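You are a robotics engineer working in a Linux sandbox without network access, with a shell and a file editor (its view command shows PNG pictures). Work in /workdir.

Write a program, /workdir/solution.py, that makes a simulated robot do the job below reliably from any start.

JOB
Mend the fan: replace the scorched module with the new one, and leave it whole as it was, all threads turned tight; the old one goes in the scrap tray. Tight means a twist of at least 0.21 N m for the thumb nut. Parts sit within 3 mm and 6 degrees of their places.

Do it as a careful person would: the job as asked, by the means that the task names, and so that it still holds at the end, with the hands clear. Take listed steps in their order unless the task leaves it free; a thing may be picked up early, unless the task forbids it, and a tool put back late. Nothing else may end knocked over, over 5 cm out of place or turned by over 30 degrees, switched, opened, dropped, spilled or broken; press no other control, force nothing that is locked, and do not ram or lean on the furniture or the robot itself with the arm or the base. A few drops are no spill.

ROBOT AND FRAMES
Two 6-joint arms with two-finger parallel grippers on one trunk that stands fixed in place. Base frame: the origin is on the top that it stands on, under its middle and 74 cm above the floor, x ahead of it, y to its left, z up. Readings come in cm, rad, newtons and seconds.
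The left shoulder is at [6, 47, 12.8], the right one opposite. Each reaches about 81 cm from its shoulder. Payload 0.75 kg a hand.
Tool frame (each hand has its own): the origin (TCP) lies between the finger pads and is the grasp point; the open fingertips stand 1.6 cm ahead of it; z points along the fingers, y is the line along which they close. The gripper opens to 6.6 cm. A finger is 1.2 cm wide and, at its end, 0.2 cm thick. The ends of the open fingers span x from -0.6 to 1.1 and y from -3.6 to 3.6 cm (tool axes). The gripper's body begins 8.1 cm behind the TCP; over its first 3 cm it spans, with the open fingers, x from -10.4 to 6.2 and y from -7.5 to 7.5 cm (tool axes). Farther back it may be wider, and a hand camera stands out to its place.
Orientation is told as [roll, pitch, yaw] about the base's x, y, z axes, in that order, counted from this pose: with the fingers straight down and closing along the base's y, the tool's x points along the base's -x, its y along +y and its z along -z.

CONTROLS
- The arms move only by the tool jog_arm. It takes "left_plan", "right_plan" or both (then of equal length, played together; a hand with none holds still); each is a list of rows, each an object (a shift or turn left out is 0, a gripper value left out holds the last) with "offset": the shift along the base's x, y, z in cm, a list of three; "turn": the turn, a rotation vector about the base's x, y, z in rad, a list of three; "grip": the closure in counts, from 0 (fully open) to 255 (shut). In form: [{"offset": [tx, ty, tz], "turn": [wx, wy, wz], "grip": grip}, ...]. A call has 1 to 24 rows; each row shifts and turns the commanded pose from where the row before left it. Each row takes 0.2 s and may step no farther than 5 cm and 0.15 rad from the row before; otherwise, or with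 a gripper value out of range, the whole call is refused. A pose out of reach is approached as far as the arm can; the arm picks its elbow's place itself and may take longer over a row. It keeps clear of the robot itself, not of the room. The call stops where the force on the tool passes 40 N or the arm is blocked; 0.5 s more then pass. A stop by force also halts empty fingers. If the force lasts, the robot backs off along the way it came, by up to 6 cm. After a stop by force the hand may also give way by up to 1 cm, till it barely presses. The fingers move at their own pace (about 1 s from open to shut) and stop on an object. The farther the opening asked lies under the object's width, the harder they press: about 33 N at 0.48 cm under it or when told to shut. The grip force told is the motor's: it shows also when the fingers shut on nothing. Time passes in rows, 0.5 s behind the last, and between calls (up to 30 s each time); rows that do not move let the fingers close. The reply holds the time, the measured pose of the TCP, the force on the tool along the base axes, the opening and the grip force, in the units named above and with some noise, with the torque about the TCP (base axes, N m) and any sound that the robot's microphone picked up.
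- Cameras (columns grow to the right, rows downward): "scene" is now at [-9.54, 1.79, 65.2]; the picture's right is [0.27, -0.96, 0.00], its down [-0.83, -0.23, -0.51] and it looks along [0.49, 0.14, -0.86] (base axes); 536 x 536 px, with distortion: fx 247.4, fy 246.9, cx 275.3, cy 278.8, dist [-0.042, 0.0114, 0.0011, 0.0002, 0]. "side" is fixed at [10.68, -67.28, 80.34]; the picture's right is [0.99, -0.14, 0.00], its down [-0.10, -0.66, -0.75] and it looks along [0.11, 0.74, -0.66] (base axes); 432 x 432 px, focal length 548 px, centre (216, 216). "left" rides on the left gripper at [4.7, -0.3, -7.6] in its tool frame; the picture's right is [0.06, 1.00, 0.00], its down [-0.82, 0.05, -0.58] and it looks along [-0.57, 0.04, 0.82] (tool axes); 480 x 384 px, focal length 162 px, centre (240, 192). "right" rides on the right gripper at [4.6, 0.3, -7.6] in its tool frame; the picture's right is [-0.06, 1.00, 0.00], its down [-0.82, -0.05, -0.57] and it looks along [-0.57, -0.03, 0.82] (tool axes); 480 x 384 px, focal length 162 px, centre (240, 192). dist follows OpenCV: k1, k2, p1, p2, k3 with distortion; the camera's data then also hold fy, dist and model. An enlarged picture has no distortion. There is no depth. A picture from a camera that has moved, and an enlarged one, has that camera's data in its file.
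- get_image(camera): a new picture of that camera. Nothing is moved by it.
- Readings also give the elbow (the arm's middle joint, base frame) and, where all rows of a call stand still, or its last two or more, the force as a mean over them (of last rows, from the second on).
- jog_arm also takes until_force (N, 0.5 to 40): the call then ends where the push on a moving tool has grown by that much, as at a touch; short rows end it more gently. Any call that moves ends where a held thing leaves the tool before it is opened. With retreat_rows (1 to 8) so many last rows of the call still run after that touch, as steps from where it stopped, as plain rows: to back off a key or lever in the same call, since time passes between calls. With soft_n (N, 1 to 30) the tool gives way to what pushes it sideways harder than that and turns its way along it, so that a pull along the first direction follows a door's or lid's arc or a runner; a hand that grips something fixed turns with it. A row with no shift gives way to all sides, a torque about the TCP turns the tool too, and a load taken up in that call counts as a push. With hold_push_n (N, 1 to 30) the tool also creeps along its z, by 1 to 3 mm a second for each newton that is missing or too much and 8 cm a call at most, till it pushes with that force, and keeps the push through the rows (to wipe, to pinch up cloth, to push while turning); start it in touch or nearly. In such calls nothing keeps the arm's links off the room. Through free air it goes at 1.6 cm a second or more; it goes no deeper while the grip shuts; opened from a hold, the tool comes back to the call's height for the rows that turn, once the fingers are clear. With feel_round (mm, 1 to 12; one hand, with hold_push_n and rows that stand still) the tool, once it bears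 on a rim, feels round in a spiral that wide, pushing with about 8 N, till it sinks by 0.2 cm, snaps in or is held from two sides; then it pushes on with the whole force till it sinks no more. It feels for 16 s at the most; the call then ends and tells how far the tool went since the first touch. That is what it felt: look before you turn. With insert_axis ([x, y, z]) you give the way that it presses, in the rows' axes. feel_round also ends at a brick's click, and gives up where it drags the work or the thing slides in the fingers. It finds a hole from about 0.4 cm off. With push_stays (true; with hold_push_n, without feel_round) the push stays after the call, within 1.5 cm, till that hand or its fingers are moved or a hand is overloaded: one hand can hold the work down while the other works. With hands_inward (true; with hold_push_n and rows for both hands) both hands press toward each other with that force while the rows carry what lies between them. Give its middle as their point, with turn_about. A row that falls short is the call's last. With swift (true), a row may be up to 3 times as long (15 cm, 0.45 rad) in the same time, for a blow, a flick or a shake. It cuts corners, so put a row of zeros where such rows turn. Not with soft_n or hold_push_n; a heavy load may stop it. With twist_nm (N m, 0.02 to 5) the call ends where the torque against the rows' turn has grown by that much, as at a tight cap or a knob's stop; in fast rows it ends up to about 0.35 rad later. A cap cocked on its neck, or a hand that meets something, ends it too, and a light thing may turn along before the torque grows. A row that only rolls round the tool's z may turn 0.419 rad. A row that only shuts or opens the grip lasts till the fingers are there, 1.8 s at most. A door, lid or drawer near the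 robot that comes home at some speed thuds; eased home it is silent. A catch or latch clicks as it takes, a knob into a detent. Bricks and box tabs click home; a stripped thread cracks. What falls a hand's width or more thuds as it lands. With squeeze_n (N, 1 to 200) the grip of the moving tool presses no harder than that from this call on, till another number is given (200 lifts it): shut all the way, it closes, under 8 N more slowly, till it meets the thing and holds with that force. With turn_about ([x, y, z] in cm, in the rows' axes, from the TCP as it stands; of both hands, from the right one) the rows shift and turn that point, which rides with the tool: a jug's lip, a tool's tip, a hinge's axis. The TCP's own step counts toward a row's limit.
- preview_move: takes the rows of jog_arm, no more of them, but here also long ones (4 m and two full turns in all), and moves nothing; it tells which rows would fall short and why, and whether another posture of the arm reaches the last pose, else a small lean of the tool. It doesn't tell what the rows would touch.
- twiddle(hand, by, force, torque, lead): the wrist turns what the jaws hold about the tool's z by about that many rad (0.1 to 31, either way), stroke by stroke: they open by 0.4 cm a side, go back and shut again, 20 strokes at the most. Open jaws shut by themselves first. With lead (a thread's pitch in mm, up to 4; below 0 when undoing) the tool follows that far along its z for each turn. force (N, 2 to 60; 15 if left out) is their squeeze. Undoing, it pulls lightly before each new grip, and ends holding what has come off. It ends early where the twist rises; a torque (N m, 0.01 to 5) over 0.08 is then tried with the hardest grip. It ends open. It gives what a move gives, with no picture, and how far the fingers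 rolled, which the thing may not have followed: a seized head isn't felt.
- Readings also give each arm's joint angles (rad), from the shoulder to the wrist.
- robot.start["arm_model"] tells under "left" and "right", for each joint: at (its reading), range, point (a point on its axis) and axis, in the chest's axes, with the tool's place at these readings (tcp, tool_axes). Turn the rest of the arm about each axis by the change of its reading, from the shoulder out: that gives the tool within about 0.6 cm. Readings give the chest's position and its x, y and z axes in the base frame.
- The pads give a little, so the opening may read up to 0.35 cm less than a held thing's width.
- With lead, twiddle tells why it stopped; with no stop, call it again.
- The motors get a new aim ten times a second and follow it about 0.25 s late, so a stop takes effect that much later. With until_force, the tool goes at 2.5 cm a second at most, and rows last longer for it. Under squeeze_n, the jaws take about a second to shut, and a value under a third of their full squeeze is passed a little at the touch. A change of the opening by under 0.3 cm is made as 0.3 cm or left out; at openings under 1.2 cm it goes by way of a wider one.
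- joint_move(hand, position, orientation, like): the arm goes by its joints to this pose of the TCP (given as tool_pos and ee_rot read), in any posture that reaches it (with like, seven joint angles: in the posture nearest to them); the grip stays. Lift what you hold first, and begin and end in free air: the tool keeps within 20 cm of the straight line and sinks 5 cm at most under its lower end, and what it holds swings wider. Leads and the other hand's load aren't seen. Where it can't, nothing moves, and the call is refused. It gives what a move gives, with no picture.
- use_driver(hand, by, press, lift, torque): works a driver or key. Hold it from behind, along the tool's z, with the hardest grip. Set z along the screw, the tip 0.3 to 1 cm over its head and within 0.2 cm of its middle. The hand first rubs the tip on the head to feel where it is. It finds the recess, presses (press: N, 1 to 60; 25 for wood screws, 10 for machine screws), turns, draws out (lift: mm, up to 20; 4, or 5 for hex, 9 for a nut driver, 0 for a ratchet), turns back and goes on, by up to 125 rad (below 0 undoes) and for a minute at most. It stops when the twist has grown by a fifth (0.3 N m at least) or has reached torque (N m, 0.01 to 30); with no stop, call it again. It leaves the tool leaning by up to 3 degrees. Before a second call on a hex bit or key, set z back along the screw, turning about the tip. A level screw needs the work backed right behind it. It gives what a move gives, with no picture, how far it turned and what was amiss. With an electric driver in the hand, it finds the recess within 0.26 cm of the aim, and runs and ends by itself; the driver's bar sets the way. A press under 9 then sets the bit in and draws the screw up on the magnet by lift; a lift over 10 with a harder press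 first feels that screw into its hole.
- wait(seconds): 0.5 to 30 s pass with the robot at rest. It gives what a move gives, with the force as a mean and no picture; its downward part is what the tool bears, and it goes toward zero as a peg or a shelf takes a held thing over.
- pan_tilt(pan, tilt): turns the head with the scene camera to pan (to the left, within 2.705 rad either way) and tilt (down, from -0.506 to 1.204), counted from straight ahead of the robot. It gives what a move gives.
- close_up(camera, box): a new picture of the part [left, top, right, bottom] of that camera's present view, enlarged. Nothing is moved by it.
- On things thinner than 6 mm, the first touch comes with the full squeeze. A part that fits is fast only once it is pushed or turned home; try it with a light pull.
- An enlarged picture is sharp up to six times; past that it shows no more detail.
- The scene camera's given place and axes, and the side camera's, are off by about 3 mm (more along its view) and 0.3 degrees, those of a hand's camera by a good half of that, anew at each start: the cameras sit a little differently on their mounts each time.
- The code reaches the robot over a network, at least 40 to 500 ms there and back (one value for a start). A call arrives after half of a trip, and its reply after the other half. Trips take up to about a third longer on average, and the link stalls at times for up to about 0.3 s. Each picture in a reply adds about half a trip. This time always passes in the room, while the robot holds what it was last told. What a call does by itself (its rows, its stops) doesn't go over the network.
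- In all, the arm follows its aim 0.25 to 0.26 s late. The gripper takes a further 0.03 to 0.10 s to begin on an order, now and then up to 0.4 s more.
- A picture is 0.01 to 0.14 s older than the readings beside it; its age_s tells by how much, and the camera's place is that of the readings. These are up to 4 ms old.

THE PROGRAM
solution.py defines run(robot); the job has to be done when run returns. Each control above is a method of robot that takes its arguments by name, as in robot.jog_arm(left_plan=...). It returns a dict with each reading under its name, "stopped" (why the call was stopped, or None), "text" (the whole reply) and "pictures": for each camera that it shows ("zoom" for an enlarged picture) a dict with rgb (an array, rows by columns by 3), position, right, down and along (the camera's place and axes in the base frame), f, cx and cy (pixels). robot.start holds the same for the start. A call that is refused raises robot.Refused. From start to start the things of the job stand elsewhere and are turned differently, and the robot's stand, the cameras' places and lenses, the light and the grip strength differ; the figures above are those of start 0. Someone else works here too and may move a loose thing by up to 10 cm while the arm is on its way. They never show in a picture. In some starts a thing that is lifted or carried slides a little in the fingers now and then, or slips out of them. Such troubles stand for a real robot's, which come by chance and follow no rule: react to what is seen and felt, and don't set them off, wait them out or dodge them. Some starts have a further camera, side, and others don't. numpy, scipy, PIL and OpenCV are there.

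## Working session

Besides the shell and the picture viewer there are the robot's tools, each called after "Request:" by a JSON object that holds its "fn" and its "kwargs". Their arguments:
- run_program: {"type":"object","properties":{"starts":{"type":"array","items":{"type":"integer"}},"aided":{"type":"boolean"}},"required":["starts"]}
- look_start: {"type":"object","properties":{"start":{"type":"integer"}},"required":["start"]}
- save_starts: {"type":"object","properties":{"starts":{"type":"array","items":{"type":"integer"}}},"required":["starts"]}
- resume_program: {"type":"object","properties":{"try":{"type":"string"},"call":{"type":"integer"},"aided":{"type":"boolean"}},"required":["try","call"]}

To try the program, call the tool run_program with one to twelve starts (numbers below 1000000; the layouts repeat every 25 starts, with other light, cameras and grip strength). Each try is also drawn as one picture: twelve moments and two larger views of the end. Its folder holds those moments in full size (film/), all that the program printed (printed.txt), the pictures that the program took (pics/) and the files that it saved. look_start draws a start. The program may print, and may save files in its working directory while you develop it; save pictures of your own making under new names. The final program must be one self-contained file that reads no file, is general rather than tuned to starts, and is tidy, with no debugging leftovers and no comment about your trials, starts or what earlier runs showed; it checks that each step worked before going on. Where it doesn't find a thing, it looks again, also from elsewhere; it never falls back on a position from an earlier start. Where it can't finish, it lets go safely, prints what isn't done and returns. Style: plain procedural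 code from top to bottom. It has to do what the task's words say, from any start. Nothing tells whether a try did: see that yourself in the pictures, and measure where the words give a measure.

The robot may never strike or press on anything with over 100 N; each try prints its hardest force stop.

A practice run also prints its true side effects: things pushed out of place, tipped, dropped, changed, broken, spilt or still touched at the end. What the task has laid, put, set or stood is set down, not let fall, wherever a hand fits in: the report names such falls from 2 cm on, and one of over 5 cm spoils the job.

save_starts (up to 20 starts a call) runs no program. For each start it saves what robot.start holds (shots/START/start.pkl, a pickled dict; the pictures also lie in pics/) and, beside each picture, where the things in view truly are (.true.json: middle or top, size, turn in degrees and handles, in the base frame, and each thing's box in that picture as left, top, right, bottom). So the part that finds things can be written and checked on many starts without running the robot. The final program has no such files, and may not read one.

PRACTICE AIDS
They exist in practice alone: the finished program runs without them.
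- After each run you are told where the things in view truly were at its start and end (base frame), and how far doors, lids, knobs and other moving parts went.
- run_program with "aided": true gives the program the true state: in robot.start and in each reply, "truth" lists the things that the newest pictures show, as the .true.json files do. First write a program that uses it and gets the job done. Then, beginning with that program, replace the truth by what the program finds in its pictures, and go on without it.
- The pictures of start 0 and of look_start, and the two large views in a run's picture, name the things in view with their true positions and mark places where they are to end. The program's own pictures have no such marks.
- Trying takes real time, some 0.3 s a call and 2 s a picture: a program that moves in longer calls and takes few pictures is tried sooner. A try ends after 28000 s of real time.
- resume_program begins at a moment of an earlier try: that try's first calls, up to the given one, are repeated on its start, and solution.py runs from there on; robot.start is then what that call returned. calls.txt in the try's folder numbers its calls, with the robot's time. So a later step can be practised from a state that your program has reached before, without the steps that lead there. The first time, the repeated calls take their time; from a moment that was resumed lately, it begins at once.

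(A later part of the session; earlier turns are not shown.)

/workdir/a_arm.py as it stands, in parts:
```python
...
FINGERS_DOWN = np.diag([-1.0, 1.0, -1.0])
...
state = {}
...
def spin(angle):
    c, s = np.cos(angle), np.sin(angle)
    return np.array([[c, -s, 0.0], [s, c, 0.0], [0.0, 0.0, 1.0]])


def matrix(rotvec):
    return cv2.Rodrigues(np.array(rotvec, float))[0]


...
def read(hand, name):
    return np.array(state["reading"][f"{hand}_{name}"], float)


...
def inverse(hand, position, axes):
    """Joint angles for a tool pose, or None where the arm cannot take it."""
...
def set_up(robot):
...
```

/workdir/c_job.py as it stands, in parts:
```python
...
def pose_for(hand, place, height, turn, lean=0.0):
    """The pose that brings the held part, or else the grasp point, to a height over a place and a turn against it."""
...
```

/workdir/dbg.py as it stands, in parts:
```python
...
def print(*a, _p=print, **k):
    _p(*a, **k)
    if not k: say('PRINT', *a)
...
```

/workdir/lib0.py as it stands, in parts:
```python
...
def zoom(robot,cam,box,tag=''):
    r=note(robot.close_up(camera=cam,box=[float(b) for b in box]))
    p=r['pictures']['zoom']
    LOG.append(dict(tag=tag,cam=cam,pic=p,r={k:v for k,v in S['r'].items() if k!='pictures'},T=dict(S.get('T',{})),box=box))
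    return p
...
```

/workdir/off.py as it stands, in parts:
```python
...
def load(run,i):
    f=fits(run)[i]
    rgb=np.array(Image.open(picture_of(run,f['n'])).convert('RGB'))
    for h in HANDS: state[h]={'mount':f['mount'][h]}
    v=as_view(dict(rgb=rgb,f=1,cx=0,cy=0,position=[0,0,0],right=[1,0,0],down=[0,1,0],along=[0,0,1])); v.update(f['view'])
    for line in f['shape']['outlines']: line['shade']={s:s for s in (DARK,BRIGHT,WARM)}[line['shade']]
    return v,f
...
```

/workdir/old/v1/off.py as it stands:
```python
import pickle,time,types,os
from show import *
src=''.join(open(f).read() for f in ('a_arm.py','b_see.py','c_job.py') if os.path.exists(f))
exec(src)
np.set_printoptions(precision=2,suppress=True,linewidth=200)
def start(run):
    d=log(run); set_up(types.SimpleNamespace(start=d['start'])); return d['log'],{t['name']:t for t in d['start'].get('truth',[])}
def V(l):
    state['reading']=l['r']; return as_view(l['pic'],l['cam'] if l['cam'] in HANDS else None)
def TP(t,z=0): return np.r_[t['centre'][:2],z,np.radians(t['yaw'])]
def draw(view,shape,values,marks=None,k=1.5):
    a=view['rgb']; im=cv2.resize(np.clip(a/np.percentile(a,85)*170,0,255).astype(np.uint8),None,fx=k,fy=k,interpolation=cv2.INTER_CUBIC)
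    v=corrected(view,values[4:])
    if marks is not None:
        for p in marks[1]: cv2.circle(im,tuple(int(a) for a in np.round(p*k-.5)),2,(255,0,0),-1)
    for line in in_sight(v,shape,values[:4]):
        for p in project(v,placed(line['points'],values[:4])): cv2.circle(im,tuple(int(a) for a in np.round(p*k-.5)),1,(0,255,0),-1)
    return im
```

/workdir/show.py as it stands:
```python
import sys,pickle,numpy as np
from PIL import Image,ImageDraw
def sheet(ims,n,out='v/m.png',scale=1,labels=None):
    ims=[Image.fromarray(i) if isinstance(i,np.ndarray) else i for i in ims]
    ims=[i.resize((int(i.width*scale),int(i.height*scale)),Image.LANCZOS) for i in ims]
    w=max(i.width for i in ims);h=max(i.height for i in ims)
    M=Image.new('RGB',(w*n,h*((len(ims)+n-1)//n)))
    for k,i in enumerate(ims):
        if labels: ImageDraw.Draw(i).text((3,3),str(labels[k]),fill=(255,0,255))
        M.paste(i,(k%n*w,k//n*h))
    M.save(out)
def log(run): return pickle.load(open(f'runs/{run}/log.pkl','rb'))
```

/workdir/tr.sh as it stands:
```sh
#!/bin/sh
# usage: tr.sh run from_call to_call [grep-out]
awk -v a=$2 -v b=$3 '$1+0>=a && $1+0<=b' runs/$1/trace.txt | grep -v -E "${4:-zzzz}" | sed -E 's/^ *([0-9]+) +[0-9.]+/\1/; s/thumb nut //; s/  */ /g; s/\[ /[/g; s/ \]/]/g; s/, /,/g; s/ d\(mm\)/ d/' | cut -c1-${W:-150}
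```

```bash
cd /workdir && sed -n 381,731p c_job.py
```

```text
def put_on_stud(hand):
    """Lower the held part over the stud's tip, trying all round if it does not go on, and let go of it on its seat."""
    part, fan = state[hand]["held"], state["fan"]
    depth = STUD_TOP - part["stud_seat"]
    turns = [0.0] if part["shape"]["folds"] == 1 else part["grip_turns"]
    for count, aside in enumerate(np.vstack([np.zeros((2, 2)), circle(0.2, 6)[1:]])):
        turns = [line_up(hand, fan, STUD_TOP + np.array([2.0, 0.6]), turns, level=min(count, 1))[0]]
        tip, axes = pose_for(hand, fan["place"] + [*aside, 0.0, 0.0], STUD_TOP, turns[0])
        settle(hand, tip + 0.6 * UP, axes, 0.04)
        if lower(hand, tip - min(depth, 0.8) * UP, axes, 0.2) < min(depth, 0.8) / 2 + 0.05:
            lower(hand, tip - (depth - 1.6) * UP, axes, 0.4)
            if 0.3 < lower(hand, tip - (depth + 0.8) * UP, axes, 0.2) < 1.25:
                break
        lift(hand, tip + 0.6 * UP, axes, 0.4)
    else:
        raise Mishap(f"the {part['name']} does not go onto the stud")
    let_go(hand)
    lift(hand, read(hand, "tool_pos") + 2.6 * UP, axes, 0.9)
    if not lies_at(hand, part, fan["place"] + [0.0, 0.0, part["stud_seat"], 0.0]):
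        raise Mishap(f"the {part['name']} does not sit on the stud")
    record(part, fan, part["stud_seat"])


def pointing_at(hand, aim, back, lean):
    """The pose in which the hand leans toward its own x axis and points at a place from so far back."""
    return pose_for(hand, aim + back * np.r_[spin(aim[3]) @ [np.sin(lean), 0.0, np.cos(lean)], 0.0], 0.0, 0.0, lean)


def stand_on_edge(hand, part, site, yaw):
    """Grip an upturned part at a slant and roll the hand by half a turn, which leaves its underside facing the arm."""
    middle, back = part["middle"], part["depth"]
    set_grip(hand, part["width"] + 1.8)
    for extra in (8.0, 3.0):
        travel(hand, *pointing_at(hand, np.r_[site["place"][:3] + middle * UP, yaw], back + extra, SLANT_IN), 0.15)
        values = observe(hand, site, 2.0, 0.02)
        if values is None:
            raise Mishap(f"the {part['name']} is not where it was put")
        site["place"] = values[:4]
    aim = np.r_[site["place"][:3] + middle * UP, yaw]
    position, axes = pointing_at(hand, aim, back, SLANT_IN)
    settle(hand, position + 0.5 * UP, axes)
    lower(hand, position, axes, 0.2)
    grasp(hand, part, 0.0)
    move(hand, position + 9.0 * UP, axes, 1.0)
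    position, axes = pointing_at(hand, aim + [0.0, 0.0, 0.0, np.pi], back, SLANT_OUT)
    move(hand, position + 9.0 * UP, axes)
    settle(hand, position + 3.0 * UP, axes, 0.15)
    lower(hand, position - 1.0 * UP, axes, 0.2)
    let_go(hand)
    move(hand, read(hand, "tool_pos") - 7.0 * axes[:, 2], axes, 0.8)


def tip_over(hand, part, place):
    """Nudge a part that stands on edge along the x axis of its place, rising with it, until it lies flat."""
    way, height = np.r_[spin(place[3])[:, 0], 0.0], part["nudge_height"] + FINGER_LENGTH
    turn = np.pi * np.argmin(awkwardness(hand, site_for(part, place - 3.5 * way), [0.0, np.pi]))
    set_grip(hand, part["nudge_opening"])
    travel(hand, *pose_for(hand, place - 3.5 * way, height - 0.8, turn), 0.2)
    move(hand, *pose_for(hand, place + 4.5 * way, height + 1.2, turn), 0.4)


def turn_upright(hand, part):
    """Carry an upturned part to where the hand has room to lean, and turn it over there in two quarter turns."""
    strip = [(-x * np.cos(0.3), -x * np.sin(0.3), 4.0) for x in (5.0, 9.0, 13.0, 16.0)]
    spot = free_spot(dict(part, room=[(0.0, 0.0, 5.0)] + strip), [hand])
    take(hand, part)
    set_down(hand, spot + [0.0, 0.0, 0.0, 0.3 - np.pi / 2])
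    site = part["site"]
    place = site["place"] - [0.0, 0.0, 0.0, np.pi / 2]
    part.update(part["ways"][0], site=None, last=place)
    stand_on_edge(hand, part, site, place[3])
    tip_over(hand, part, place)
    locate(part)


def free_hands():
    """Put down what the hands still hold, open them and raise them."""
    for hand in HANDS:
        part, (position, axes) = state[hand]["held"], tool_pose(hand)
        carrying = part and grips(hand, part)
        if carrying and part["site"]:
            lower(hand, position - 1.5 * UP, axes, 0.25)
        if not carrying or part["site"]:
            let_go(hand)
        if position[2] < TRAVEL_HEIGHT:
            lift(hand, highest(hand, np.r_[position[:2], TRAVEL_HEIGHT], axes)[0], axes, 0.8)
        if state[hand]["held"]:
            set_down(hand, free_spot(part, [hand]))


def shows_top(hand, part, place):
    """Whether a part lies right way up: its top is smooth where its underside has a step."""
    if "face" not in part:
        return True
    view = hand_view(hand, part["shape"], place, 1.2)
    return np.ptp(sample(view["grey"], project(view, placed(part["face"], place))).mean(axis=0)) < part["smooth"]


def locate(part):
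    """Find a part that has left the hand: it has dropped onto the stud or beside it, or lies on the table, either way up."""
    fan = state["fan"]
    part.update(part["ways"][0])
    seated = fan["place"] + [0.0, 0.0, part["stud_seat"], 0.0]
    if np.hypot(*(part["last"] - seated)[:2]) < 3.0:
        values = look_down(state["worker"], dict(site_for(part, seated), score=0.4), 2.0)
        if values is not None and np.linalg.norm(values[:3] - seated[:3]) < 0.55:
            return record(part, fan, part["stud_seat"])
        if values is not None:
            return record(part, dict(site_for(part, values[:4]), score=0.4))
    for place in guesses(site_for(part, part["last"])):
        hand = hand_for(place, state["worker"])
        for way in part["ways"]:
            part.update(way)
            values = look_down(hand, dict(site_for(part, place), score=0.92), 3.0)
            if values is not None and (way is not part["ways"][0] or shows_top(hand, part, values[:4])):
                return record(part, site_for(part, values[:4]))


# ---------------------------------------------------------------- the thumb nut

STROKE = 5.4
PITCH = 0.1
TIGHT, WRIST_FRICTION = 0.21, 0.08


def grip_nut(hand, nut, twist):
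    """Shut the fingers on the nut where it sits on the stud, with the wrist twisted so far from the middle of its range."""
    fan, height = state["fan"], nut["seat"] + nut["grasp_height"]
    position, axes = tool_pose(hand)
    near = np.linalg.norm(fan["place"][:3] + height * UP - position) < 1.2
    if near:
        lift(hand, np.r_[position[:2], fan["place"][2] + height], axes, 0.4)
        roll(hand, twist - wrist_twist(hand), 0.41)
    else:
        set_grip(hand, nut["width"] + 1.6)
    for _ in range(3):
        yaw = fan["place"][3]
        turn = from_shoulder(hand, fan["place"])[1] + twist - yaw
        line_up(hand, fan, [height + 3.0, height], [turn], 0.01, int(near))
        if abs(fan["place"][3] - yaw) < 0.15:
            break
    settle(hand, *pose_for(hand, fan["place"], height, turn), 0.04)
    grasp(hand, nut, nut["grasp_height"])


def bear_down(hand, force):
    """Press the fan onto the table by its nut, so that it does not turn along. Returns the push that has been added."""
    added = 0.0
    for _ in range(4):
        missing = min(force - read(hand, "contact_force")[2], 10.0, force + 10.0 - added)
        if missing > 1.5:
            press(hand, missing)
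            added += missing
    return added


def turn_nut(hand, nut, angle, step, force, **options):
    """Give the gripped nut one stroke. Returns whether the twist has ended it."""
    start, added = wrist_twist(hand), bear_down(hand, force)
    stopped = roll(hand, angle, step, **options)
    if not stopped:
        press(hand, -added)
    record(nut, nut["site"], np.clip(nut["seat"] + PITCH * (wrist_twist(hand) - start) / (2 * np.pi), NUT_SEAT, NUT_ON_TIP))
    return stopped


def unscrew(hand, nut):
    """Undo the nut until it can be raised without the fan coming along."""
    fan = state["fan"]
    for _ in range(16):
        grip_nut(hand, nut, -STROKE / 2)
        step, force = (0.1, 15.0) if nut["seat"] == NUT_SEAT else (0.3, 10.0)
        turn_nut(hand, nut, STROKE, step, force)
        if nut["seat"] == NUT_ON_TIP:
            position, axes = tool_pose(hand)
            record(nut, None)
            lift(hand, position + 1.2 * UP, axes, 0.4)
            values = observe(hand, fan, 1.0)
            if values is not None and values[2] < fan["place"][2] + 0.5:
                return
            record(nut, fan, NUT_ON_TIP)
            lower(hand, position - 0.5 * UP, axes, 0.3)
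        let_go(hand)
    raise Mishap("the thumb nut does not come off")


def tighten(hand, nut):
    """Turn the nut in small steps, reading the twist after each. Returns whether it has got tight.

    The readings hold the wrist's own friction too, and the fingers' if they slide down onto the head.
    """
    grip_nut(hand, nut, 0.3)
    height, added, twists = read(hand, "tool_pos")[2], bear_down(hand, 15.0), [0.0, 0.0]
    while len(twists) < 18 and np.mean(twists[-3:]) - WRIST_FRICTION < TIGHT + 0.09:
        roll(hand, -0.035, 0.02)
        twists.append(read(hand, "wrist_torque")[2])
    slid = read(hand, "tool_pos")[2] < height - 0.35
    press(hand, -added)
    let_go(hand)
    return np.mean(twists[-3:]) - WRIST_FRICTION > TIGHT + 0.03 and not slid


def screw_down(nut):
    """Run the nut down until it bears, then tighten it."""
    hand = state["worker"]
    for _ in range(16):
        grip_nut(hand, nut, STROKE / 2)
        bears = turn_nut(hand, nut, -STROKE, 0.11, 12.0, twist_nm=0.1)
        let_go(hand)
        if bears and tighten(hand, nut):
            return
    raise Mishap("the thumb nut does not get tight")


def shift_fan(nut):
    """Carry the whole fan by its tight nut, just off the table, to the place where it was found or a little nearer to the arm."""
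    fan, hand = state["fan"], state["worker"]
    distance, direction = from_shoulder(hand, fan["home"])
    goal = fan["home"] + np.r_[spin(direction)[:, 0] * np.clip(EASY_REACH - distance, -3.8, 0.0), 0.0]
    grip_nut(hand, nut, 0.0)
    position, axes = tool_pose(hand)
    turn = read(hand, "ee_rot")[2] - fan["place"][3]
    lift(hand, position + 0.8 * UP, axes, 0.4)
    position, axes = pose_for(hand, goal, nut["seat"], turn)
    move(hand, position + 0.8 * UP, axes, 0.12)
    fan["place"] = goal
    settle(hand, position + 0.8 * UP, axes, 0.2)
    lower(hand, position - 1.0 * UP, axes, 0.25)
    let_go(hand)


# ---------------------------------------------------------------- the job

def survey(nut, rest):
    """Find the things, choose the hand that is to work on the fan, and draw the fan nearer if that hand hardly reaches it."""
    fan = state["fan"]
    for site in (fan, rest, state["tray"]):
        if site["place"] is None:
            site["place"] = next(guesses(site))
    hand = state["worker"] = min(HANDS, key=lambda each: from_shoulder(each, fan["place"])[0])
    calibrate(hand, fan)
    if from_shoulder(hand, fan["place"])[0] > EASY_REACH + 2.5:
        shift_fan(nut)
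        calibrate(hand, fan)


def has_arrived(part, goal):
    site = part["site"]
    if state["fan"] is site or state["fan"] is goal:
        return site is goal
    if goal is None:
        return site["place"][2] < 3.0
    return (np.abs((site["place"] - goal["place"])[:3] @ spin(goal["place"][3])) < [5.0, 3.5, 1.2]).all()


def bring(part, goal):
    """Bring a part onto the fan's stud, into the tray or, with no goal, onto the table; one hand may pass it to the other there."""
    fan, worker = state["fan"], state["worker"]
    receiver = hand_for(goal["place"], worker) if goal is state["tray"] else worker
    for _ in range(5):
        if has_arrived(part, goal):
            return
        hand = worker if part["site"] is fan else hand_for(part["site"]["place"], receiver)
        if not state[hand]["calibrated"]:
            calibrate(hand, part["site"])
        if part["shape"] is not part["ways"][0]["shape"]:
            turn_upright(hand, part)
            continue
        spot = free_spot(part, [receiver, hand]) if goal is None or hand != receiver else None
        if part["site"] is fan and part["shape"] is NUT:
            unscrew(hand, part)
        else:
            take(hand, part)
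        if spot is not None:
            set_down(hand, spot)
        elif goal is fan:
            put_on_stud(hand)
        else:
            turn, _ = line_up(hand, goal, [12.0], [np.pi / 2, -np.pi / 2])
            set_down(hand, goal["place"] + [0.0, 0.0, TRAY_FLOOR + 0.3, turn])
    raise Mishap(f"the {part['name']} has not come to its place")


def inspect(nut):
    """Look the whole fan over from above, and stand it back in its place if the work has drawn it away."""
    fan, hand = state["fan"], state["worker"]
    for _ in range(3):
        line_up(hand, fan, [TRAVEL_HEIGHT], [0.0, np.pi], 0.01)
        if not lies_at(hand, nut, fan["place"] + [0.0, 0.0, NUT_SEAT, 0.0]):
            raise Mishap("the thumb nut does not sit down on the head")
        away = fan["place"] - fan["home"]
        if np.hypot(*away[:2]) < 4.3 and abs(away[3]) < 0.3:
            return
        shift_fan(nut)
    raise Mishap("the fan does not stand in its place")


def recover():
    free_hands()
    for part in state["parts"]:
        if part["site"] is None:
            locate(part)


def persist(remedy, step, *arguments):
    """Do a step, starting it again after the remedy if something goes wrong. Returns whether it has been done."""
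    for attempt in range(6):
        try:
            if attempt:
                remedy()
            step(*arguments)
            return True
        except (Mishap, ValueError) as reason:
            print(f"Trouble: {reason}")
    return False


def run(robot):
    set_up(robot)
    disc, blades = [(0.0, 0.0, 4.5)], [(x, -5.0, 2.8) for x in (-6.5, -3.0, 0.0, 3.0, 6.5)]
    nut = new_part("thumb nut", LOOSE_NUT, NUT_ON_TIP, np.arange(4) * np.pi / 2, 7.0, disc,
                   {"shape": NUT, "width": 2.95, "grasp_height": 2.1}, {"shape": UPTURNED_NUT, "grasp_height": 1.75})
    nut.update(face=NUT_FACE, smooth=0.12, middle=0.55, depth=1.3, nudge_height=2.1, nudge_opening=0.0)
    head = new_part("fan head", LOOSE_HEAD, HEAD_SEAT, [np.pi / 2, -np.pi / 2], 9.0, [(0.0, 0.0, 5.5)] + blades,
                    {"shape": HEAD, "width": 5.35, "grasp_height": 4.0}, {"shape": UPTURNED_HEAD, "width": 4.35, "grasp_height": 4.75})
    head.update(face=HEAD_FACE, smooth=0.3, middle=2.3, depth=0.6, nudge_height=6.0, nudge_opening=FULL_OPENING)
    old, new = (new_part(name, shape, MODULE_SEAT, [0.0, np.pi], 6.0, disc, {"shape": shape, "width": 4.35, "grasp_height": 1.25})
                for name, shape in (("scorched module", OLD_MODULE), ("new module", NEW_MODULE)))
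    fan = new_site("fan", FOOT, FOOT, 0.62)
    rest = new_site("new module", MODULE_ON_REST, MODULE_ON_REST, 0.65)
    tray = new_site("scrap tray", TRAY, TRAY, 0.47)
    state.update(fan=fan, tray=tray, parts=[nut, head, old, new], worker=HANDS[0])
    for part, site, seat in ((old, fan, MODULE_SEAT), (head, fan, HEAD_SEAT), (nut, fan, NUT_SEAT), (new, rest, REST_TOP)):
        record(part, site, seat)
    steps = [("find the things", survey, nut, rest),
             ("take the thumb nut off", bring, nut, None),
             ("take the head off", bring, head, None),
             ("put the scorched module in the tray", bring, old, tray),
             ("put the new module on", bring, new, fan),
             ("put the head back", bring, head, fan),
             ("put the thumb nut back", bring, nut, fan),
             ("tighten the thumb nut", screw_down, nut),
             ("check the mended fan", inspect, nut)]
    while steps and persist(recover, *steps[0][1:]):
        steps.pop(0)
    if steps:
        print("Not done: " + "; ".join(step[0] for step in steps))
    persist(free_hands, free_hands)
    for hand in HANDS:
        persist(free_hands, clear_off, hand)
```

```bash
cd /workdir && cat dbg.py exp_res.py tq.sh tg.sh; cat sm.py; ls
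```

```text
import pickle, time, os, traceback
np.set_printoptions(precision=2, suppress=True, linewidth=200)
TRUTH, FITS, D = {}, [], dict(n=0, depth=0)
OUT = open('trace.txt', 'w'); LOG = open('moves.txt', 'w')
def say(*a):
    print(f"{D['n']:4d} {state['reading']['t']:6.1f}", ' ' * D['depth'], *a, file=OUT, flush=True)
def tru(*names):
    return ' '.join(f"{n.split()[-1] if 'module' not in n else n[:3]}={TRUTH[n].get('centre')}/{TRUTH[n].get('yaw')}{'T%d' % TRUTH[n]['tilt'] if TRUTH[n].get('tilt', 0) > 3 else ''}" for n in names if n in TRUTH)
ALL = ('stove fan foot', 'stove fan head', 'thumb nut', 'new module', 'scorched module')
_call = call
def call(name, **arguments):
    D['n'] += 1
    reply = _call(name, **arguments)
    for t in reply.get('truth') or []: TRUTH[t['name']] = t
    if 'left_tool_pos' in reply:
        h = 'right' if 'right_plan' in arguments else 'left'
        rows = arguments.get(h + '_plan', [])
        LOG.write(f"{D['n']} {reply['t']} {name} {len(rows)} d {np.sum([r.get('offset', [0,0,0]) for r in rows], axis=0)} p {read(h,'tool_pos')} q6 {read(h,'joint angles')[6]} F {read(h,'contact_force')} Tz {read(h,'wrist_torque')[2]} w {read(h,'grip_width')}\n"); LOG.flush()
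    extra = [l for l in reply.get('text', '').split('\n') if not l.startswith(('left_', 'right_', 'chest', 'head pan', 't:'))]
    if 'out of reach' in reply.get('text', ''): say('SHORT', [l[:200] for l in extra if 'out of reach' in l])
    if reply.get('stopped'): say('STOP', name, reply['stopped'][:150])
    elif name == 'jog_arm' and 'sound' in reply.get('text', ''): say('SOUND', extra)
    return reply
_play = play
JL = []
def play(hand, rows, **o):
    ok = False
    try:
        r = _play(hand, rows, **o); ok = not r
        return r
    finally:
        q = joints(hand)
        JL.append(dict(n=D['n'], hand=hand, ok=ok, q=q, aim=inverse(hand, *state[hand]['aim']), J=forward(hand, q)[2], F=read(hand, 'contact_force'), T=read(hand, 'wrist_torque'),
                       rows=len(rows), grip='grip' in rows[0], held=state[hand]['held'] and state[hand]['held']['name'], lean=state[hand]['lean'].copy(), t=state['reading']['t']))
_fit = fit
def fit(view, shape, prior, doubt, *a):
    values, score, share = _fit(view, shape, prior, doubt, *a)
    d = values - prior
    say(f"fit#{len(FITS)} {len(shape['outlines'])} at", values[:3], f"d(mm) {d[:3]*10} dyaw {np.degrees(d[3]):.1f} tilt {np.degrees(values[4:])} sc {score:.2f} sh {share:.2f}")
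    v = {k: x for k, x in view.items() if k not in ('rgb', 'grey', 'warm')}
    if v.get('held'): v['held'] = dict(v['held'])
    FITS.append(dict(n=D['n'], view=v, shape=shape, prior=prior.copy(), doubt=doubt, args=a, values=values.copy(), score=score, share=share,
                     mount={h: state[h]['mount'] for h in HANDS}, truth=dict(TRUTH)))
    return values, score, share
def _wrap(name, show=None, enter=True):
    f = globals()[name]
    def g(*a, **k):
        if enter: say('>', name, *[x['name'] for x in a if isinstance(x, dict) and 'name' in x])
        D['depth'] += 1
        try: r = f(*a, **k)
        finally: D['depth'] -= 1
        if show: say('<', name, show(r, *a))
        return r
    globals()[name] = g
def _pose(h): return f"tcp {read(h,'tool_pos')} F {read(h,'contact_force')} Tz {read(h,'wrist_torque')[2]}"
_guesses = guesses
def guesses(site):
    for p in _guesses(site):
        say('guess', site['name'], p, tru(*ALL) if site['place'] is not None else ''); yield p
_candidates = candidates
VIEWS = []
def candidates(view, shape, middle, reach):
    VIEWS.append(dict(n=D['n'], view={k: x for k, x in view.items() if k not in ('rgb', 'grey', 'warm', 'held')}, shape=shape, middle=middle, reach=reach, truth=dict(TRUTH), mount={h: state[h]['mount'] for h in HANDS}))
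    say('search', view['hand'] or 'scene', middle[:2], reach)
    return _candidates(view, shape, middle, reach)
_roll = roll
def roll(hand, angle, step, **o):
    r = _roll(hand, angle, step, **o)
    if abs(angle) < 0.1: say(f"step {angle:.3f} q6 {joints(hand)[5]:.3f} Tz {read(hand,'wrist_torque')[2]} Fz {read(hand,'contact_force')[2]} z {read(hand,'tool_pos')[2]}", tru('stove fan foot', 'thumb nut'))
    return r
_wrap('bear_down', lambda r, h, f: f"{r:.1f} " + _pose(h), False)
_wrap('free_spot', lambda r, *a: r, False)
_wrap('calibrate', lambda r, h, f: f"wrist {np.degrees(state[h]['wrist_error'])} mount {10*(state[h]['mount'][0]-state[h]['told_mount'][0])} {np.degrees(rotvec(state[h]['mount'][1].T@state[h]['told_mount'][1]))}")
_wrap('lower', lambda r, h, p, *a: f"left {r:.2f} side {10*(read(h,'tool_pos')-p)[:2]} " + _pose(h), False)
_wrap('lift', lambda r, h, p, *a: f"side {10*(read(h,'tool_pos')-p)[:2]} " + _pose(h), False)
_wrap('grasp', lambda r, h, p, *a: f"{p['name']} w {read(h,'grip_width')} " + _pose(h) + ' ' + tru('stove fan foot', 'thumb nut'), False)
_wrap('turn_nut', lambda r, h, n, *a: f"{r} q6 {joints(h)[5]:.2f} seat {n['seat']:.2f} " + _pose(h), False)
_wrap('lies_at', lambda r, *a: r, False)
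_wrap('recover', lambda r, *a: tru(*ALL))
_wrap('tighten', lambda r, *a: f"{r} " + tru('stove fan foot', 'thumb nut'))
_wrap('shows_top', lambda r, *a: r, False)
for _n in ('stand_on_edge', 'tip_over', 'locate', 'take', 'set_down', 'put_on_stud', 'unscrew', 'screw_down', 'shift_fan'): _wrap(_n, lambda r, *a: tru(*ALL))
def print(*a, _p=print, **k):
    _p(*a, **k)
    if not k: say('PRINT', *a)
_run = run
def run(robot):
    try: _run(robot)
    except Exception: print(traceback.format_exc()[-400:])
    say('END', tru(*ALL))
    pickle.dump(VIEWS, open('views.pkl', 'wb')); pickle.dump(FITS, open('fits.pkl', 'wb')); pickle.dump(JL, open('joints.pkl', 'wb'))

NAMES = {'thumb nut': 'thumb nut', 'fan head': 'stove fan head', 'scorched module': 'scorched module', 'new module': 'new module'}
_persist = persist
def persist(remedy, step, *a):
    if step is not survey: raise KeyboardInterrupt
    for h in HANDS: clear_off(h)
    table_view(np.array([20., 25, 0]), 45)
    lost = []
    for part in state['parts'][:2]:
        t = TRUTH[NAMES[part['name']]]
        if t['centre'][2] < 6:
            record(part, None); part['last'] = np.r_[np.array(t['centre'][:2]) + [3, -2], 0, 0]; lost.append(part)
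    step(*a)
    def work():
        for part in lost:
            for k in range(2):
                if part['shape'] is not part['ways'][0]['shape']: turn_upright(hand_for(part['site']['place'], state['worker']), part)
    recover()
    _persist(recover, work)
    for h in HANDS: clear_off(h)
    raise KeyboardInterrupt
_run2 = _run
def _run(robot):
    try: _run2(robot)
    except KeyboardInterrupt: pass
#!/bin/sh
# tq.sh RUN FROM TO grep-out part
W=250 ./tr.sh $1 $2 $3 "$4" | python -c "
import sys,re
keep='$5'.split(',')
for l in sys.stdin:
    for k in ('foot','head','nut','new','sco'):
        if k not in keep: l=re.sub(k+r'=\S* ?','',l)
    print(l.rstrip()[:150])"
#!/bin/sh
for r in "$@"; do echo -n "$r: "; W=200 ./tr.sh $r 0 9000 'fit#|lift' | grep -E "step -0.035|< tighten" | sed -E 's/step -0.035 //; s/=\[[^]]*\]//g' | awk '{printf "%s | ", $0} END {print ""}' | sed -E 's/q6 [-0-9.]+ //g; s/ z [0-9.]+//g; s/ foot\/[-0-9.]+//g; s/ nut\/[-0-9.]+//g; s/(^|\| )[0-9]+ Tz/|/g; s/ Fz ([0-9]+)\.[0-9]/(\1)/g; s/\| //g'; done
import sys,re,glob,numpy as np
for run in sorted(glob.glob(f'runs/{sys.argv[1]}_start*'),key=lambda r:int(r.split('start')[1])):
    L=open(run+'/trace.txt').read().split('\n')
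    tz=[float(re.search(r'Tz (\S+)',l)[1]) for l in L if 'step -0.035' in l][-3:]
    sh=[float(l.split()[-1]) for l in L if 'fit#' in l]
    F=max(float(re.search(r'F \[(.*?)\]',l)[1].split()[2]) for l in open(run+'/moves.txt'))
    print(run[5:],'tz %.2f'%np.mean(tz or [0]),'Fmax',F,'guess',sum('guess' in l for l in L),'short',sum('SHORT' in l for l in L),'low fits',sum(s<.6 for s in sh),'grasps',sum('< grasp' in l for l in L),'lowers',sum('< lower' in l for l in L),[l.split()[0] for l in L if 'PRINT' in l])
a_arm.py
b_see.py
c_job.py
dbg.py
dropview.py
ed.py
exp.py
exp2.py
exp3.py
exp_drop.py
exp_res.py
kin0.py
lib0.py
lib1.py
mk.sh
mont.py
moves.txt
mv.sh
off.py
old
pics
plot.py
refit.py
runs
shots
show.py
sm.py
solution.py
start0
summ.py
t1.py
t10.py
t2.py
t3.py
t4.py
t5.py
t6.py
t7.py
t8.py
t9.py
tfind.py
tg.sh
tile.py
tq.sh
tr.sh
trace.txt
ttray.py
v
vis0.py
```

```bash
cd /workdir && ls runs | tail -8 && ./tq.sh 033_start1020 0 9000 'fit#|lift|search' head | tail -32; ls runs/033_start1020/film runs/033_start1020/pics | head -80 | tr '\n' ' '; cat off.py | head -30
```

```text
030_start1023
030_start1024
030_start1026
030_start1028
030_start1030
031_start1006
032_start1006
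033_start1020
499 guess fan head [1.12 2.45 0. 2.09] head=[35.7,53.6,4.0]/-84.0T90
500 SHORT ["left hand out of reach,approached as far as the arm can: row 3 (row 3: the arm would meet the robot's body; short by 2.0 cm and 0.035 rad)
501 SHORT ["left hand out of reach,approached as far as the arm can: row 1 (row 1: the arm would meet the robot's body; short by 0.6 cm and 0.017 rad)
502 SHORT ["left hand out of reach,approached as far as the arm can: row 1 (row 1: the arm would meet the robot's body; short by 0.6 cm and 0.017 rad)
503 SHORT ["left hand out of reach,approached as far as the arm can: row 1 (row 1: the arm would meet the robot's body; short by 0.6 cm and 0.017 rad)
504 SHORT ["left hand out of reach,approached as far as the arm can: row 1 (row 1: the arm would meet the robot's body; short by 0.6 cm and 0.017 rad)
505 SHORT ["left hand out of reach,approached as far as the arm can: row 1 (row 1: the arm would meet the robot's body; short by 0.6 cm and 0.017 rad)
506 SHORT ["left hand out of reach,approached as far as the arm can: row 1 (row 1: the arm would meet the robot's body; short by 0.5 cm and 0.017 rad)
506 PRINT Trouble: the left hand does not get to [1.1 2.4 18.5]
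506 > recover
508 > locate fan head
514 guess fan head [36.71 53.34 0. 2.33] head=[35.7,53.6,4.0]/-84.0T90
518 guess fan head [44.09 46.79 0. -2.15] head=[35.7,53.6,4.0]/-84.0T90
525 guess fan head [36.21 53.59 0. -2.92] head=[35.7,53.6,4.0]/-84.0T90
534 guess fan head [1.03 3.68 0. 3.] head=[35.7,53.6,4.0]/-84.0T90
537 SHORT ["left hand out of reach,approached as far as the arm can: row 15 (row 15: the arm would meet the robot's body; short by 0.7 cm and 0.0 rad)
538 SHORT ["left hand out of reach,approached as far as the arm can: row 1 (row 1: the arm would meet the robot's body; short by 0.6 cm and 0.0 rad)"]
539 SHORT ["left hand out of reach,approached as far as the arm can: row 1 (row 1: the arm would meet the robot's body; short by 0.6 cm and 0.0 rad)"]
540 SHORT ["left hand out of reach,approached as far as the arm can: row 2 (row 2: the arm would meet the robot's body; short by 0.5 cm and 0.0 rad)"]
543 guess fan head [5.95 6.15 0. -2.63] head=[35.7,53.6,4.0]/-84.0T90
546 guess fan head [22.27 15.8 0. 1.44] head=[35.7,53.6,4.0]/-84.0T90
554 guess fan head [5.38 5.7 0. -2.73] head=[35.7,53.6,4.0]/-84.0T90
558 guess fan head [1.12 2.45 0. 2.09] head=[35.7,53.6,4.0]/-84.0T90
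559 SHORT ["left hand out of reach,approached as far as the arm can: row 3 (row 3: the arm would meet the robot's body; short by 1.8 cm and 0.035 rad)
560 SHORT ["left hand out of reach,approached as far as the arm can: row 1 (row 1: the arm would meet the robot's body; short by 0.5 cm and 0.0 rad)"]
561 SHORT ["left hand out of reach,approached as far as the arm can: row 1 (row 1: the arm would meet the robot's body; short by 0.5 cm and 0.0 rad)"]
562 SHORT ["left hand out of reach,approached as far as the arm can: row 1 (row 1: the arm would meet the robot's body; short by 0.5 cm and 0.0 rad)"]
563 SHORT ["left hand out of reach,approached as far as the arm can: row 1 (row 1: the arm would meet the robot's body; short by 0.6 cm and 0.0 rad)"]
564 SHORT ["left hand out of reach,approached as far as the arm can: row 1 (row 1: the arm would meet the robot's body; short by 0.5 cm and 0.0 rad)"]
565 SHORT ["left hand out of reach,approached as far as the arm can: row 1 (row 1: the arm would meet the robot's body; short by 0.6 cm and 0.0 rad)"]
565 PRINT Trouble: the left hand does not get to [1.1 2.4 18.5]
568 END head=[35.7,53.6,4.0]/-84.0T90
runs/033_start1020/film: 00_0s.png 01_85s.png 02_140s.png 03_279s.png 04_538s.png 05_678s.png 06_784s.png 07_1019s.png 08_1206s.png 09_1359s.png 10_1417s.png 11_1499s.png  runs/033_start1020/pics: 1001_scene.json 1001_scene.png 1002_zoom.json 1002_zoom.png 1009_zoom.json 1009_zoom.png 1010_zoom.json 1010_zoom.png 1013_zoom.json 1013_zoom.png 1014_zoom.json 1014_zoom.png 1017_zoom.json 1017_zoom.png 1018_zoom.json 1018_zoom.png 1022_scene.json 1022_scene.png 1023_zoom.json 1023_zoom.png 1026_zoom.json 1026_zoom.png 1027_zoom.json 1027_zoom.png 1041_scene.json 1041_scene.png 1042_zoom.json 1042_zoom.png 1045_zoom.json 1045_zoom.png 1046_zoom.json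 1046_zoom.png 1048_zoom.json 1048_zoom.png 1049_zoom.json 1049_zoom.png 1053_zoom.json 1053_zoom.png 1056_zoom.json 1056_zoom.png 1057_zoom.json 1057_zoom.png 1061_scene.json 1061_scene.png 1062_zoom.json 1062_zoom.png 1070_zoom.json 1070_zoom.png 1071_zoom.json 1071_zoom.png 1073_zoom.json 1073_zoom.png 1074_zoom.json 1074_zoom.png 1076_zoom.json 1076_zoom.png 1077_zoom.json 1077_zoom.png 1081_scene.json 1081_scene.png 1082_zoom.json 1082_zoom.png 1085_zoom.json 1085_zoom.png 1086_zoom.json import pickle,time,types,os,glob
from show import *
exec(''.join(open(f).read() for f in ('a_arm.py','b_see.py','c_job.py')))
np.set_printoptions(precision=2,suppress=True,linewidth=200)
_F={}
def fits(run):
    if run not in _F: _F[run]=pickle.load(open(f'runs/{run}/fits.pkl','rb'))
    return _F[run]
def picture_of(run,n):
    calls=[l.split() for l in open(f'runs/{run}/calls.txt')]
    k=[int(c[0]) for c in calls if len(c)>3 and c[3] in('close_up','get_image')]
    files=sorted((p for p in glob.glob(f'runs/{run}/pics/*.png') if not os.path.basename(p).startswith('000_')),key=lambda p:int(os.path.basename(p).split('_')[0]))
    return files[sum(c<=n for c in k)-1]
def load(run,i):
    f=fits(run)[i]
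    rgb=np.array(Image.open(picture_of(run,f['n'])).convert('RGB'))
    for h in HANDS: state[h]={'mount':f['mount'][h]}
    v=as_view(dict(rgb=rgb,f=1,cx=0,cy=0,position=[0,0,0],right=[1,0,0],down=[0,1,0],along=[0,0,1])); v.update(f['view'])
    for line in f['shape']['outlines']: line['shade']={s:s for s in (DARK,BRIGHT,WARM)}[line['shade']]
    return v,f
def refit(v,f,shape=None): return fit(v,shape or f['shape'],f['prior'],f['doubt'],*f['args'])
def draw(view,shape,values,k=1):
    a=view['rgb']; im=cv2.resize((np.clip(a/np.percentile(a,92),0,1)**.75*235).astype(np.uint8),None,fx=k,fy=k,interpolation=cv2.INTER_CUBIC)
    v=tilted(view,values[4:])
    for line in in_sight(v,shape,values):
        if line['exact']:
            for p in edges_near(v,line,values,.1)[1]: cv2.circle(im,tuple(int(a) for a in np.round(p*k-.5)),2,(255,0,0),-1)
        for p in project(v,placed(line['points'],values)): cv2.circle(im,tuple(int(a) for a in np.round(p*k-.5)),1,(0,255,0),-1)
    return im
def show(items,n=4,again=False,scale=1):
```

```bash
cd /workdir && ./tq.sh 033_start1020 0 330 'lift|search|SHORT' head | grep -n -A22 '> stand_on_edge' | head -40; sed -n 30,50p off.py
```

```text
38:130 > stand_on_edge fan head fan head
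39-136 fit#13 2 at [37.98 56. 0.39] d [-5.19 -8.77 0.43] dyaw 0.1 tilt [0.06 0.11] sc 0.90 sh 0.92
40-141 fit#14 2 at [37.97 56.01 0.08] d [-0.11 0.14 -3.14] dyaw 0.1 tilt [0.2 0.09] sc 0.99 sh 0.91
41-148 < lower left -0.08 side [0.21 -0.07] tcp [37.66 55.78 2.75] F [0.4 -1.5 3.4] Tz 0.2
42-149 < grasp fan head w 5.35 tcp [37.63 55.83 2.72] F [0.6 2.2 1.9] Tz -0.24
43-173 < lower left 0.71 side [1. -0.28] tcp [37.71 55.74 2.51] F [-2.5 2.1 5.] Tz -0.24
44-175 < stand_on_edge head=[38.8,56.6,4.0]/-55.0T90
45-175 > tip_over fan head
46-181 < tip_over head=[35.7,53.6,4.0]/-84.0T90
47-181 > locate fan head
48-186 guess fan head [36.71 53.34 0. 2.33] head=[35.7,53.6,4.0]/-84.0T90
49-190 fit#15 2 at [32.97 53.08 -0.1] d [-37.42 -2.57 -1.02] dyaw -12.6 tilt [0.04 -0.01] sc 0.49 sh 0.53
50-191 fit#16 2 at [36.9 54.24 0.] d [1.87 9. 0.01] dyaw -1.1 tilt [-0. 0.] sc 0.15 sh 0.60
51-191 guess fan head [48.56 61.62 0. 2.26] head=[35.7,53.6,4.0]/-84.0T90
52-194 fit#17 2 at [48.76 59.51 0.] d [1.97 -21.04 0.02] dyaw 1.4 tilt [0.01 -0.03] sc 0.16 sh 0.43
53-195 fit#18 2 at [48.86 61.91 0.09] d [2.98 2.95 0.87] dyaw 0.7 tilt [-0. 0.01] sc 0.28 sh 0.87
54-200 guess fan head [36.21 53.72 0. -2.87] head=[35.7,53.6,4.0]/-84.0T90
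55-205 fit#19 2 at [34.94 53.48 0.91] d [-12.69 -2.31 9.06] dyaw -8.7 tilt [-0.04 -0.03] sc 0.20 sh 0.52
56-206 fit#20 2 at [35.49 57.39 0.01] d [-7.19 36.72 0.1] dyaw -16.8 tilt [-0.05 0.04] sc 0.61 sh 0.70
57-211 guess fan head [1.03 3.68 0. 3.] head=[35.7,53.6,4.0]/-84.0T90
58-220 fit#21 2 at [0.99 4.79 0.57] d [-0.36 11.15 5.73] dyaw -3.7 tilt [-0.02 -0.01] sc 0.53 sh 0.41
59-221 fit#22 2 at [1.52 3.42 -0.21] d [4.95 -2.57 -2.05] dyaw -0.6 tilt [-0.01 0.] sc 0.67 sh 0.54
60-221 guess fan head [22.4 15.55 0. 1.49] head=[35.7,53.6,4.0]/-84.0T90
def show(items,n=4,again=False,scale=1):
    ims=[];lab=[]
    for run,i in items:
        v,f=load(run,i); x,sc,sh=refit(v,f) if again else (f['values'],f['score'],f['share'])
        ims.append(draw(v,f['shape'],x)); lab.append(f'{run} #{i} sc {sc:.2f} sh {sh:.2f}')
    sheet(ims,n,labels=lab,scale=scale)
if __name__=='__main__':
    import sys
    items=[]
    for a in sys.argv[1:]:
        if '_' in a: run=a.replace('_','_start')
        else: items.append((run,int(a)))
    show(items,min(4,len(items)),scale=.9)
```

```bash
cd /workdir && python -c "
from show import *
import glob,os
fs=sorted((p for p in glob.glob('runs/033_start1020/pics/*zoom.png')),key=lambda p:int(os.path.basename(p).split('_')[0]))
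print(len(fs),[os.path.basename(f)[:4] for f in fs][:140])
" | cut -c1-1200; grep -nE "close_up" runs/033_start1020/calls.txt | awk '{print $1}' | tr '\n' ' ' | cut -c1-900
```

```text
134 ['529_', '532_', '535_', '538_', '543_', '548_', '554_', '562_', '571_', '584_', '588_', '589_', '594_', '598_', '599_', '600_', '605_', '612_', '616_', '623_', '641_', '656_', '662_', '668_', '714_', '718_', '719_', '722_', '723_', '728_', '733_', '734_', '739_', '748_', '749_', '752_', '753_', '756_', '757_', '762_', '765_', '766_', '781_', '785_', '786_', '789_', '790_', '795_', '799_', '800_', '802_', '803_', '808_', '814_', '815_', '817_', '818_', '821_', '822_', '827_', '831_', '832_', '847_', '850_', '851_', '853_', '854_', '858_', '862_', '863_', '868_', '877_', '884_', '887_', '888_', '890_', '891_', '896_', '899_', '900_', '918_', '922_', '923_', '925_', '926_', '931_', '936_', '937_', '942_', '947_', '948_', '951_', '952_', '954_', '955_', '960_', '963_', '964_', '979_', '982_', '983_', '985_', '986_', '991_', '996_', '997_', '1002', '1009', '1010', '1013', '1014', '1017', '1018', '1023', '1026', '1027', '1042', '1045', '1046', '1048', '1049', '1053', '1056', '1057', '1062', '1070', '1071', '1073', '1074', '1076', '1077', '1082', '1085', '1086']
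3:3 6:6 9:9 13:13 18:18 21:21 30:30 34:34 40:40 48:48 53:53 72:72 89:89 107:107 122:122 133:133 152:152 170:170 185:185 191:191 207:207 212:212 218:218 220:220 224:224 251:251 256:256 261:261 264:264 271:271 290:290 295:295 300:300 304:304 311:311 329:329 333:333 337:337 340:340 343:343 348:348 352:352 356:356 358:358 364:364 385:385 389:389 394:394 397:397 404:404 421:421 428:428 433:433 436:436 442:442 461:461 465:465 467:467 470:470 473:473 480:480 483:483 486:486 489:489 494:494 499:499 505:505 512:512 521:521 534:534 538:538 539:539 544:544 548:548 549:549 550:550 555:555 562:562 566:566 573:573 590:590 605:605 611:611 616:616 661:661 665:665 666:666 669:669 670:670 675:675 680:680 681:681 686:686 695:695 696:696 699:699 700:700 703:703 704:704 709:709 712:712 713:713 728:728 732:732 733:733 736:736 737:737 742:742 746:746 747:747 749:749 750:750 755:755 761:761 762:762 764:764 765:
```

```bash
cd /workdir && python -c "
from show import *
ims=[np.array(Image.open(f'runs/033_start1020/pics/{n}_zoom.png').convert('RGB')) for n in (616,623,656,718)]
ims=[(np.clip(a/np.percentile(a,92),0,1)**.75*235).astype(np.uint8) for a in ims]
ims=[cv2.resize(a,(400,320)) for a in ims]
Image.fromarray(np.hstack(ims)).save('v/m.png')
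"; sed -n 645,662p runs/033_start1020/calls.txt | cut -c1-110
```

```text
645 916.5 s jog_arm
646 917.4 s jog_arm
647 918.2 s jog_arm
648 919.0 s jog_arm
649 920.5 s jog_arm
650 924.1 s jog_arm
651 925.0 s jog_arm
652 928.6 s jog_arm
653 933.7 s jog_arm
654 937.9 s jog_arm
655 938.8 s jog_arm
656 943.6 s jog_arm
657 946.5 s jog_arm
658 948.4 s jog_arm
659 949.5 s pan_tilt
660 949.6 s get_image
661 949.9 s close_up
662 952.1 s jog_armTraceback (most recent call last):
  File "<string>", line 5, in <module>
    ims=[cv2.resize(a,(400,320)) for a in ims]
         ^^^
NameError: name 'cv2' is not defined
```

View /workdir/v/m.png

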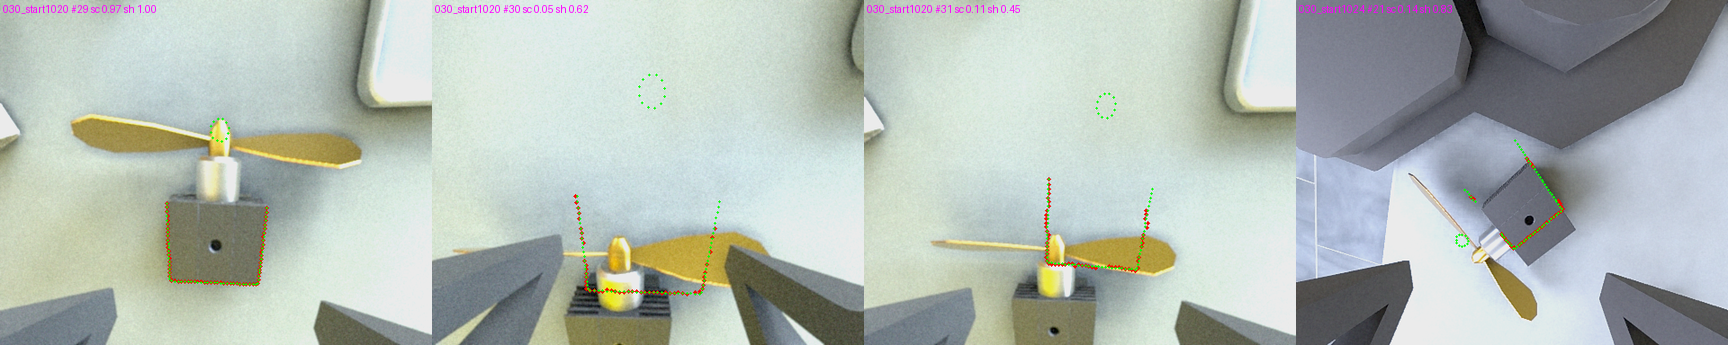

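```bash
cd /workdir && ./tq.sh 032_start1006 0 400 'lift|search|SHORT|fit#' nut | grep -E "calibrate|stand_on|tip_over|PRINT|free_spot" | head -12; cat > t11.py <<'E'
import pickle,types
exec(''.join(open(f).read() for f in ('a_arm.py','b_see.py','c_job.py')))
np.set_printoptions(precision=2,suppress=True,linewidth=200)
import glob
st=pickle.load(open(sorted(glob.glob('shots/*/start.pkl'))[0],'rb'))
set_up(types.SimpleNamespace(start=st))
print(state['left']['range'].T)
for err in ([0,0,0],[.07,0,0],[-.07,0,0],[0,.07,0],[0,0,.07]):
    state['left']['wrist_error']=np.array(err)
    out=[]
    for r in (22,33,45,54):
        for z in (3,18):
            p,a=pose_for('left',np.array([6+r,47,0,0.]),z,2.0)
            q=inverse('left',p,a); out.append(np.nan if q is None else q[5]+2.0)
    print(err,np.array(out))
E
python t11.py
```

```text
14 > calibrate fan
42 < calibrate wrist [0.61 -0.48 -0.07] mount [0.2 -1.19 -2.22] [0.1 0.29 0.]
63 < free_spot [-3.39 15.41 0. -1.86]
105 > stand_on_edge thumb nut
150 < stand_on_edge nut=[-2.9,15.2,1.6]/-179.0T90
150 > tip_over thumb nut
151 PRINT Trouble: the left arm cannot reach [-3.4 11.9 2.9]
293 PRINT Trouble: the is not to be seen
[[-3.05 -1.82  0.03 -3.05 -1.83 -3.05]
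 [ 3.05  1.22  3.11  3.05  2.2   3.05]]
[0, 0, 0] [4. 4. 4. 4. 4. 4. 4. 4.]
[0.07, 0, 0] [4.05 4.06 4.03 4.04 4.03 4.03 4.03 4.03]
[-0.07, 0, 0] [3.95 3.93 3.96 3.95 3.97 3.97 3.97 3.97]
[0, 0.07, 0] [4. 4. 4. 4. 4. 4. 4. 4.]
[0, 0, 0.07] [3.93 3.93 3.93 3.93 3.93 3.93 3.93 3.93]
```

```bash
cd /workdir && cat > t11.py <<'E'
import pickle,types
exec(''.join(open(f).read() for f in ('a_arm.py','b_see.py','c_job.py')))
np.set_printoptions(precision=2,suppress=True,linewidth=200)
import glob
st=pickle.load(open(sorted(glob.glob('shots/*/start.pkl'))[0],'rb'))
set_up(types.SimpleNamespace(start=st))
def Q(r,z,yaw,lean):
    return inverse('left',np.array([6+r,47,z]),spin(yaw)@matrix([0,lean,0])@FINGERS_DOWN)
for r in (22,28,34,42,50,54):
    print(r,'vert',Q(r,3,0,0),'radial',Q(r,3,.3,-.8),'side',Q(r,3,np.pi/2,.72),Q(r,3,np.pi/2,-.8))
E
python t11.py
```

```text
22 vert [ 0.   -0.2   2.51  0.    0.82 -0.  ] radial [ 0.47 -0.39  3.   -1.75  0.53  2.38] side [-0.54  0.07  2.44  0.67  1.15  0.58] [ 0.58  0.12  2.43 -0.7   1.2   2.62]
28 vert [ 0.   -0.01  2.31  0.    0.85 -0.  ] radial [ 0.29 -0.17  2.82 -2.03  0.46  2.51] side [-0.44  0.2   2.25  0.71  1.16  0.68] [ 0.47  0.24  2.24 -0.75  1.22  2.51]
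34 vert [ 0.    0.15  2.09  0.    0.9  -0.  ] radial [ 0.21 -0.01  2.62 -2.07  0.41  2.48] side [-0.37  0.33  2.03  0.72  1.2   0.78] [ 0.4   0.36  2.02 -0.77  1.25  2.41]
42 vert [ 0.    0.37  1.75  0.    1.02 -0.  ] radial [ 0.15  0.18  2.34 -1.93  0.34  2.28] side [-0.3   0.52  1.7   0.72  1.28  0.92] [ 0.33  0.55  1.68 -0.78  1.32  2.26]
50 vert [ 0.    0.61  1.34  0.    1.2  -0.  ] radial [ 0.12  0.36  2.03 -1.58  0.29  1.88] side [-0.26  0.74  1.28  0.7   1.4   1.09] [ 0.28  0.77  1.26 -0.77  1.44  2.09]
54 vert [ 0.    0.76  1.07  0.    1.32 -0.  ] radial [ 0.1   0.45  1.86 -1.33  0.29  1.61] side [-0.24  0.89  0.99  0.7   1.49  1.19] [ 0.26  0.91  0.98 -0.77  1.52  1.98]
```

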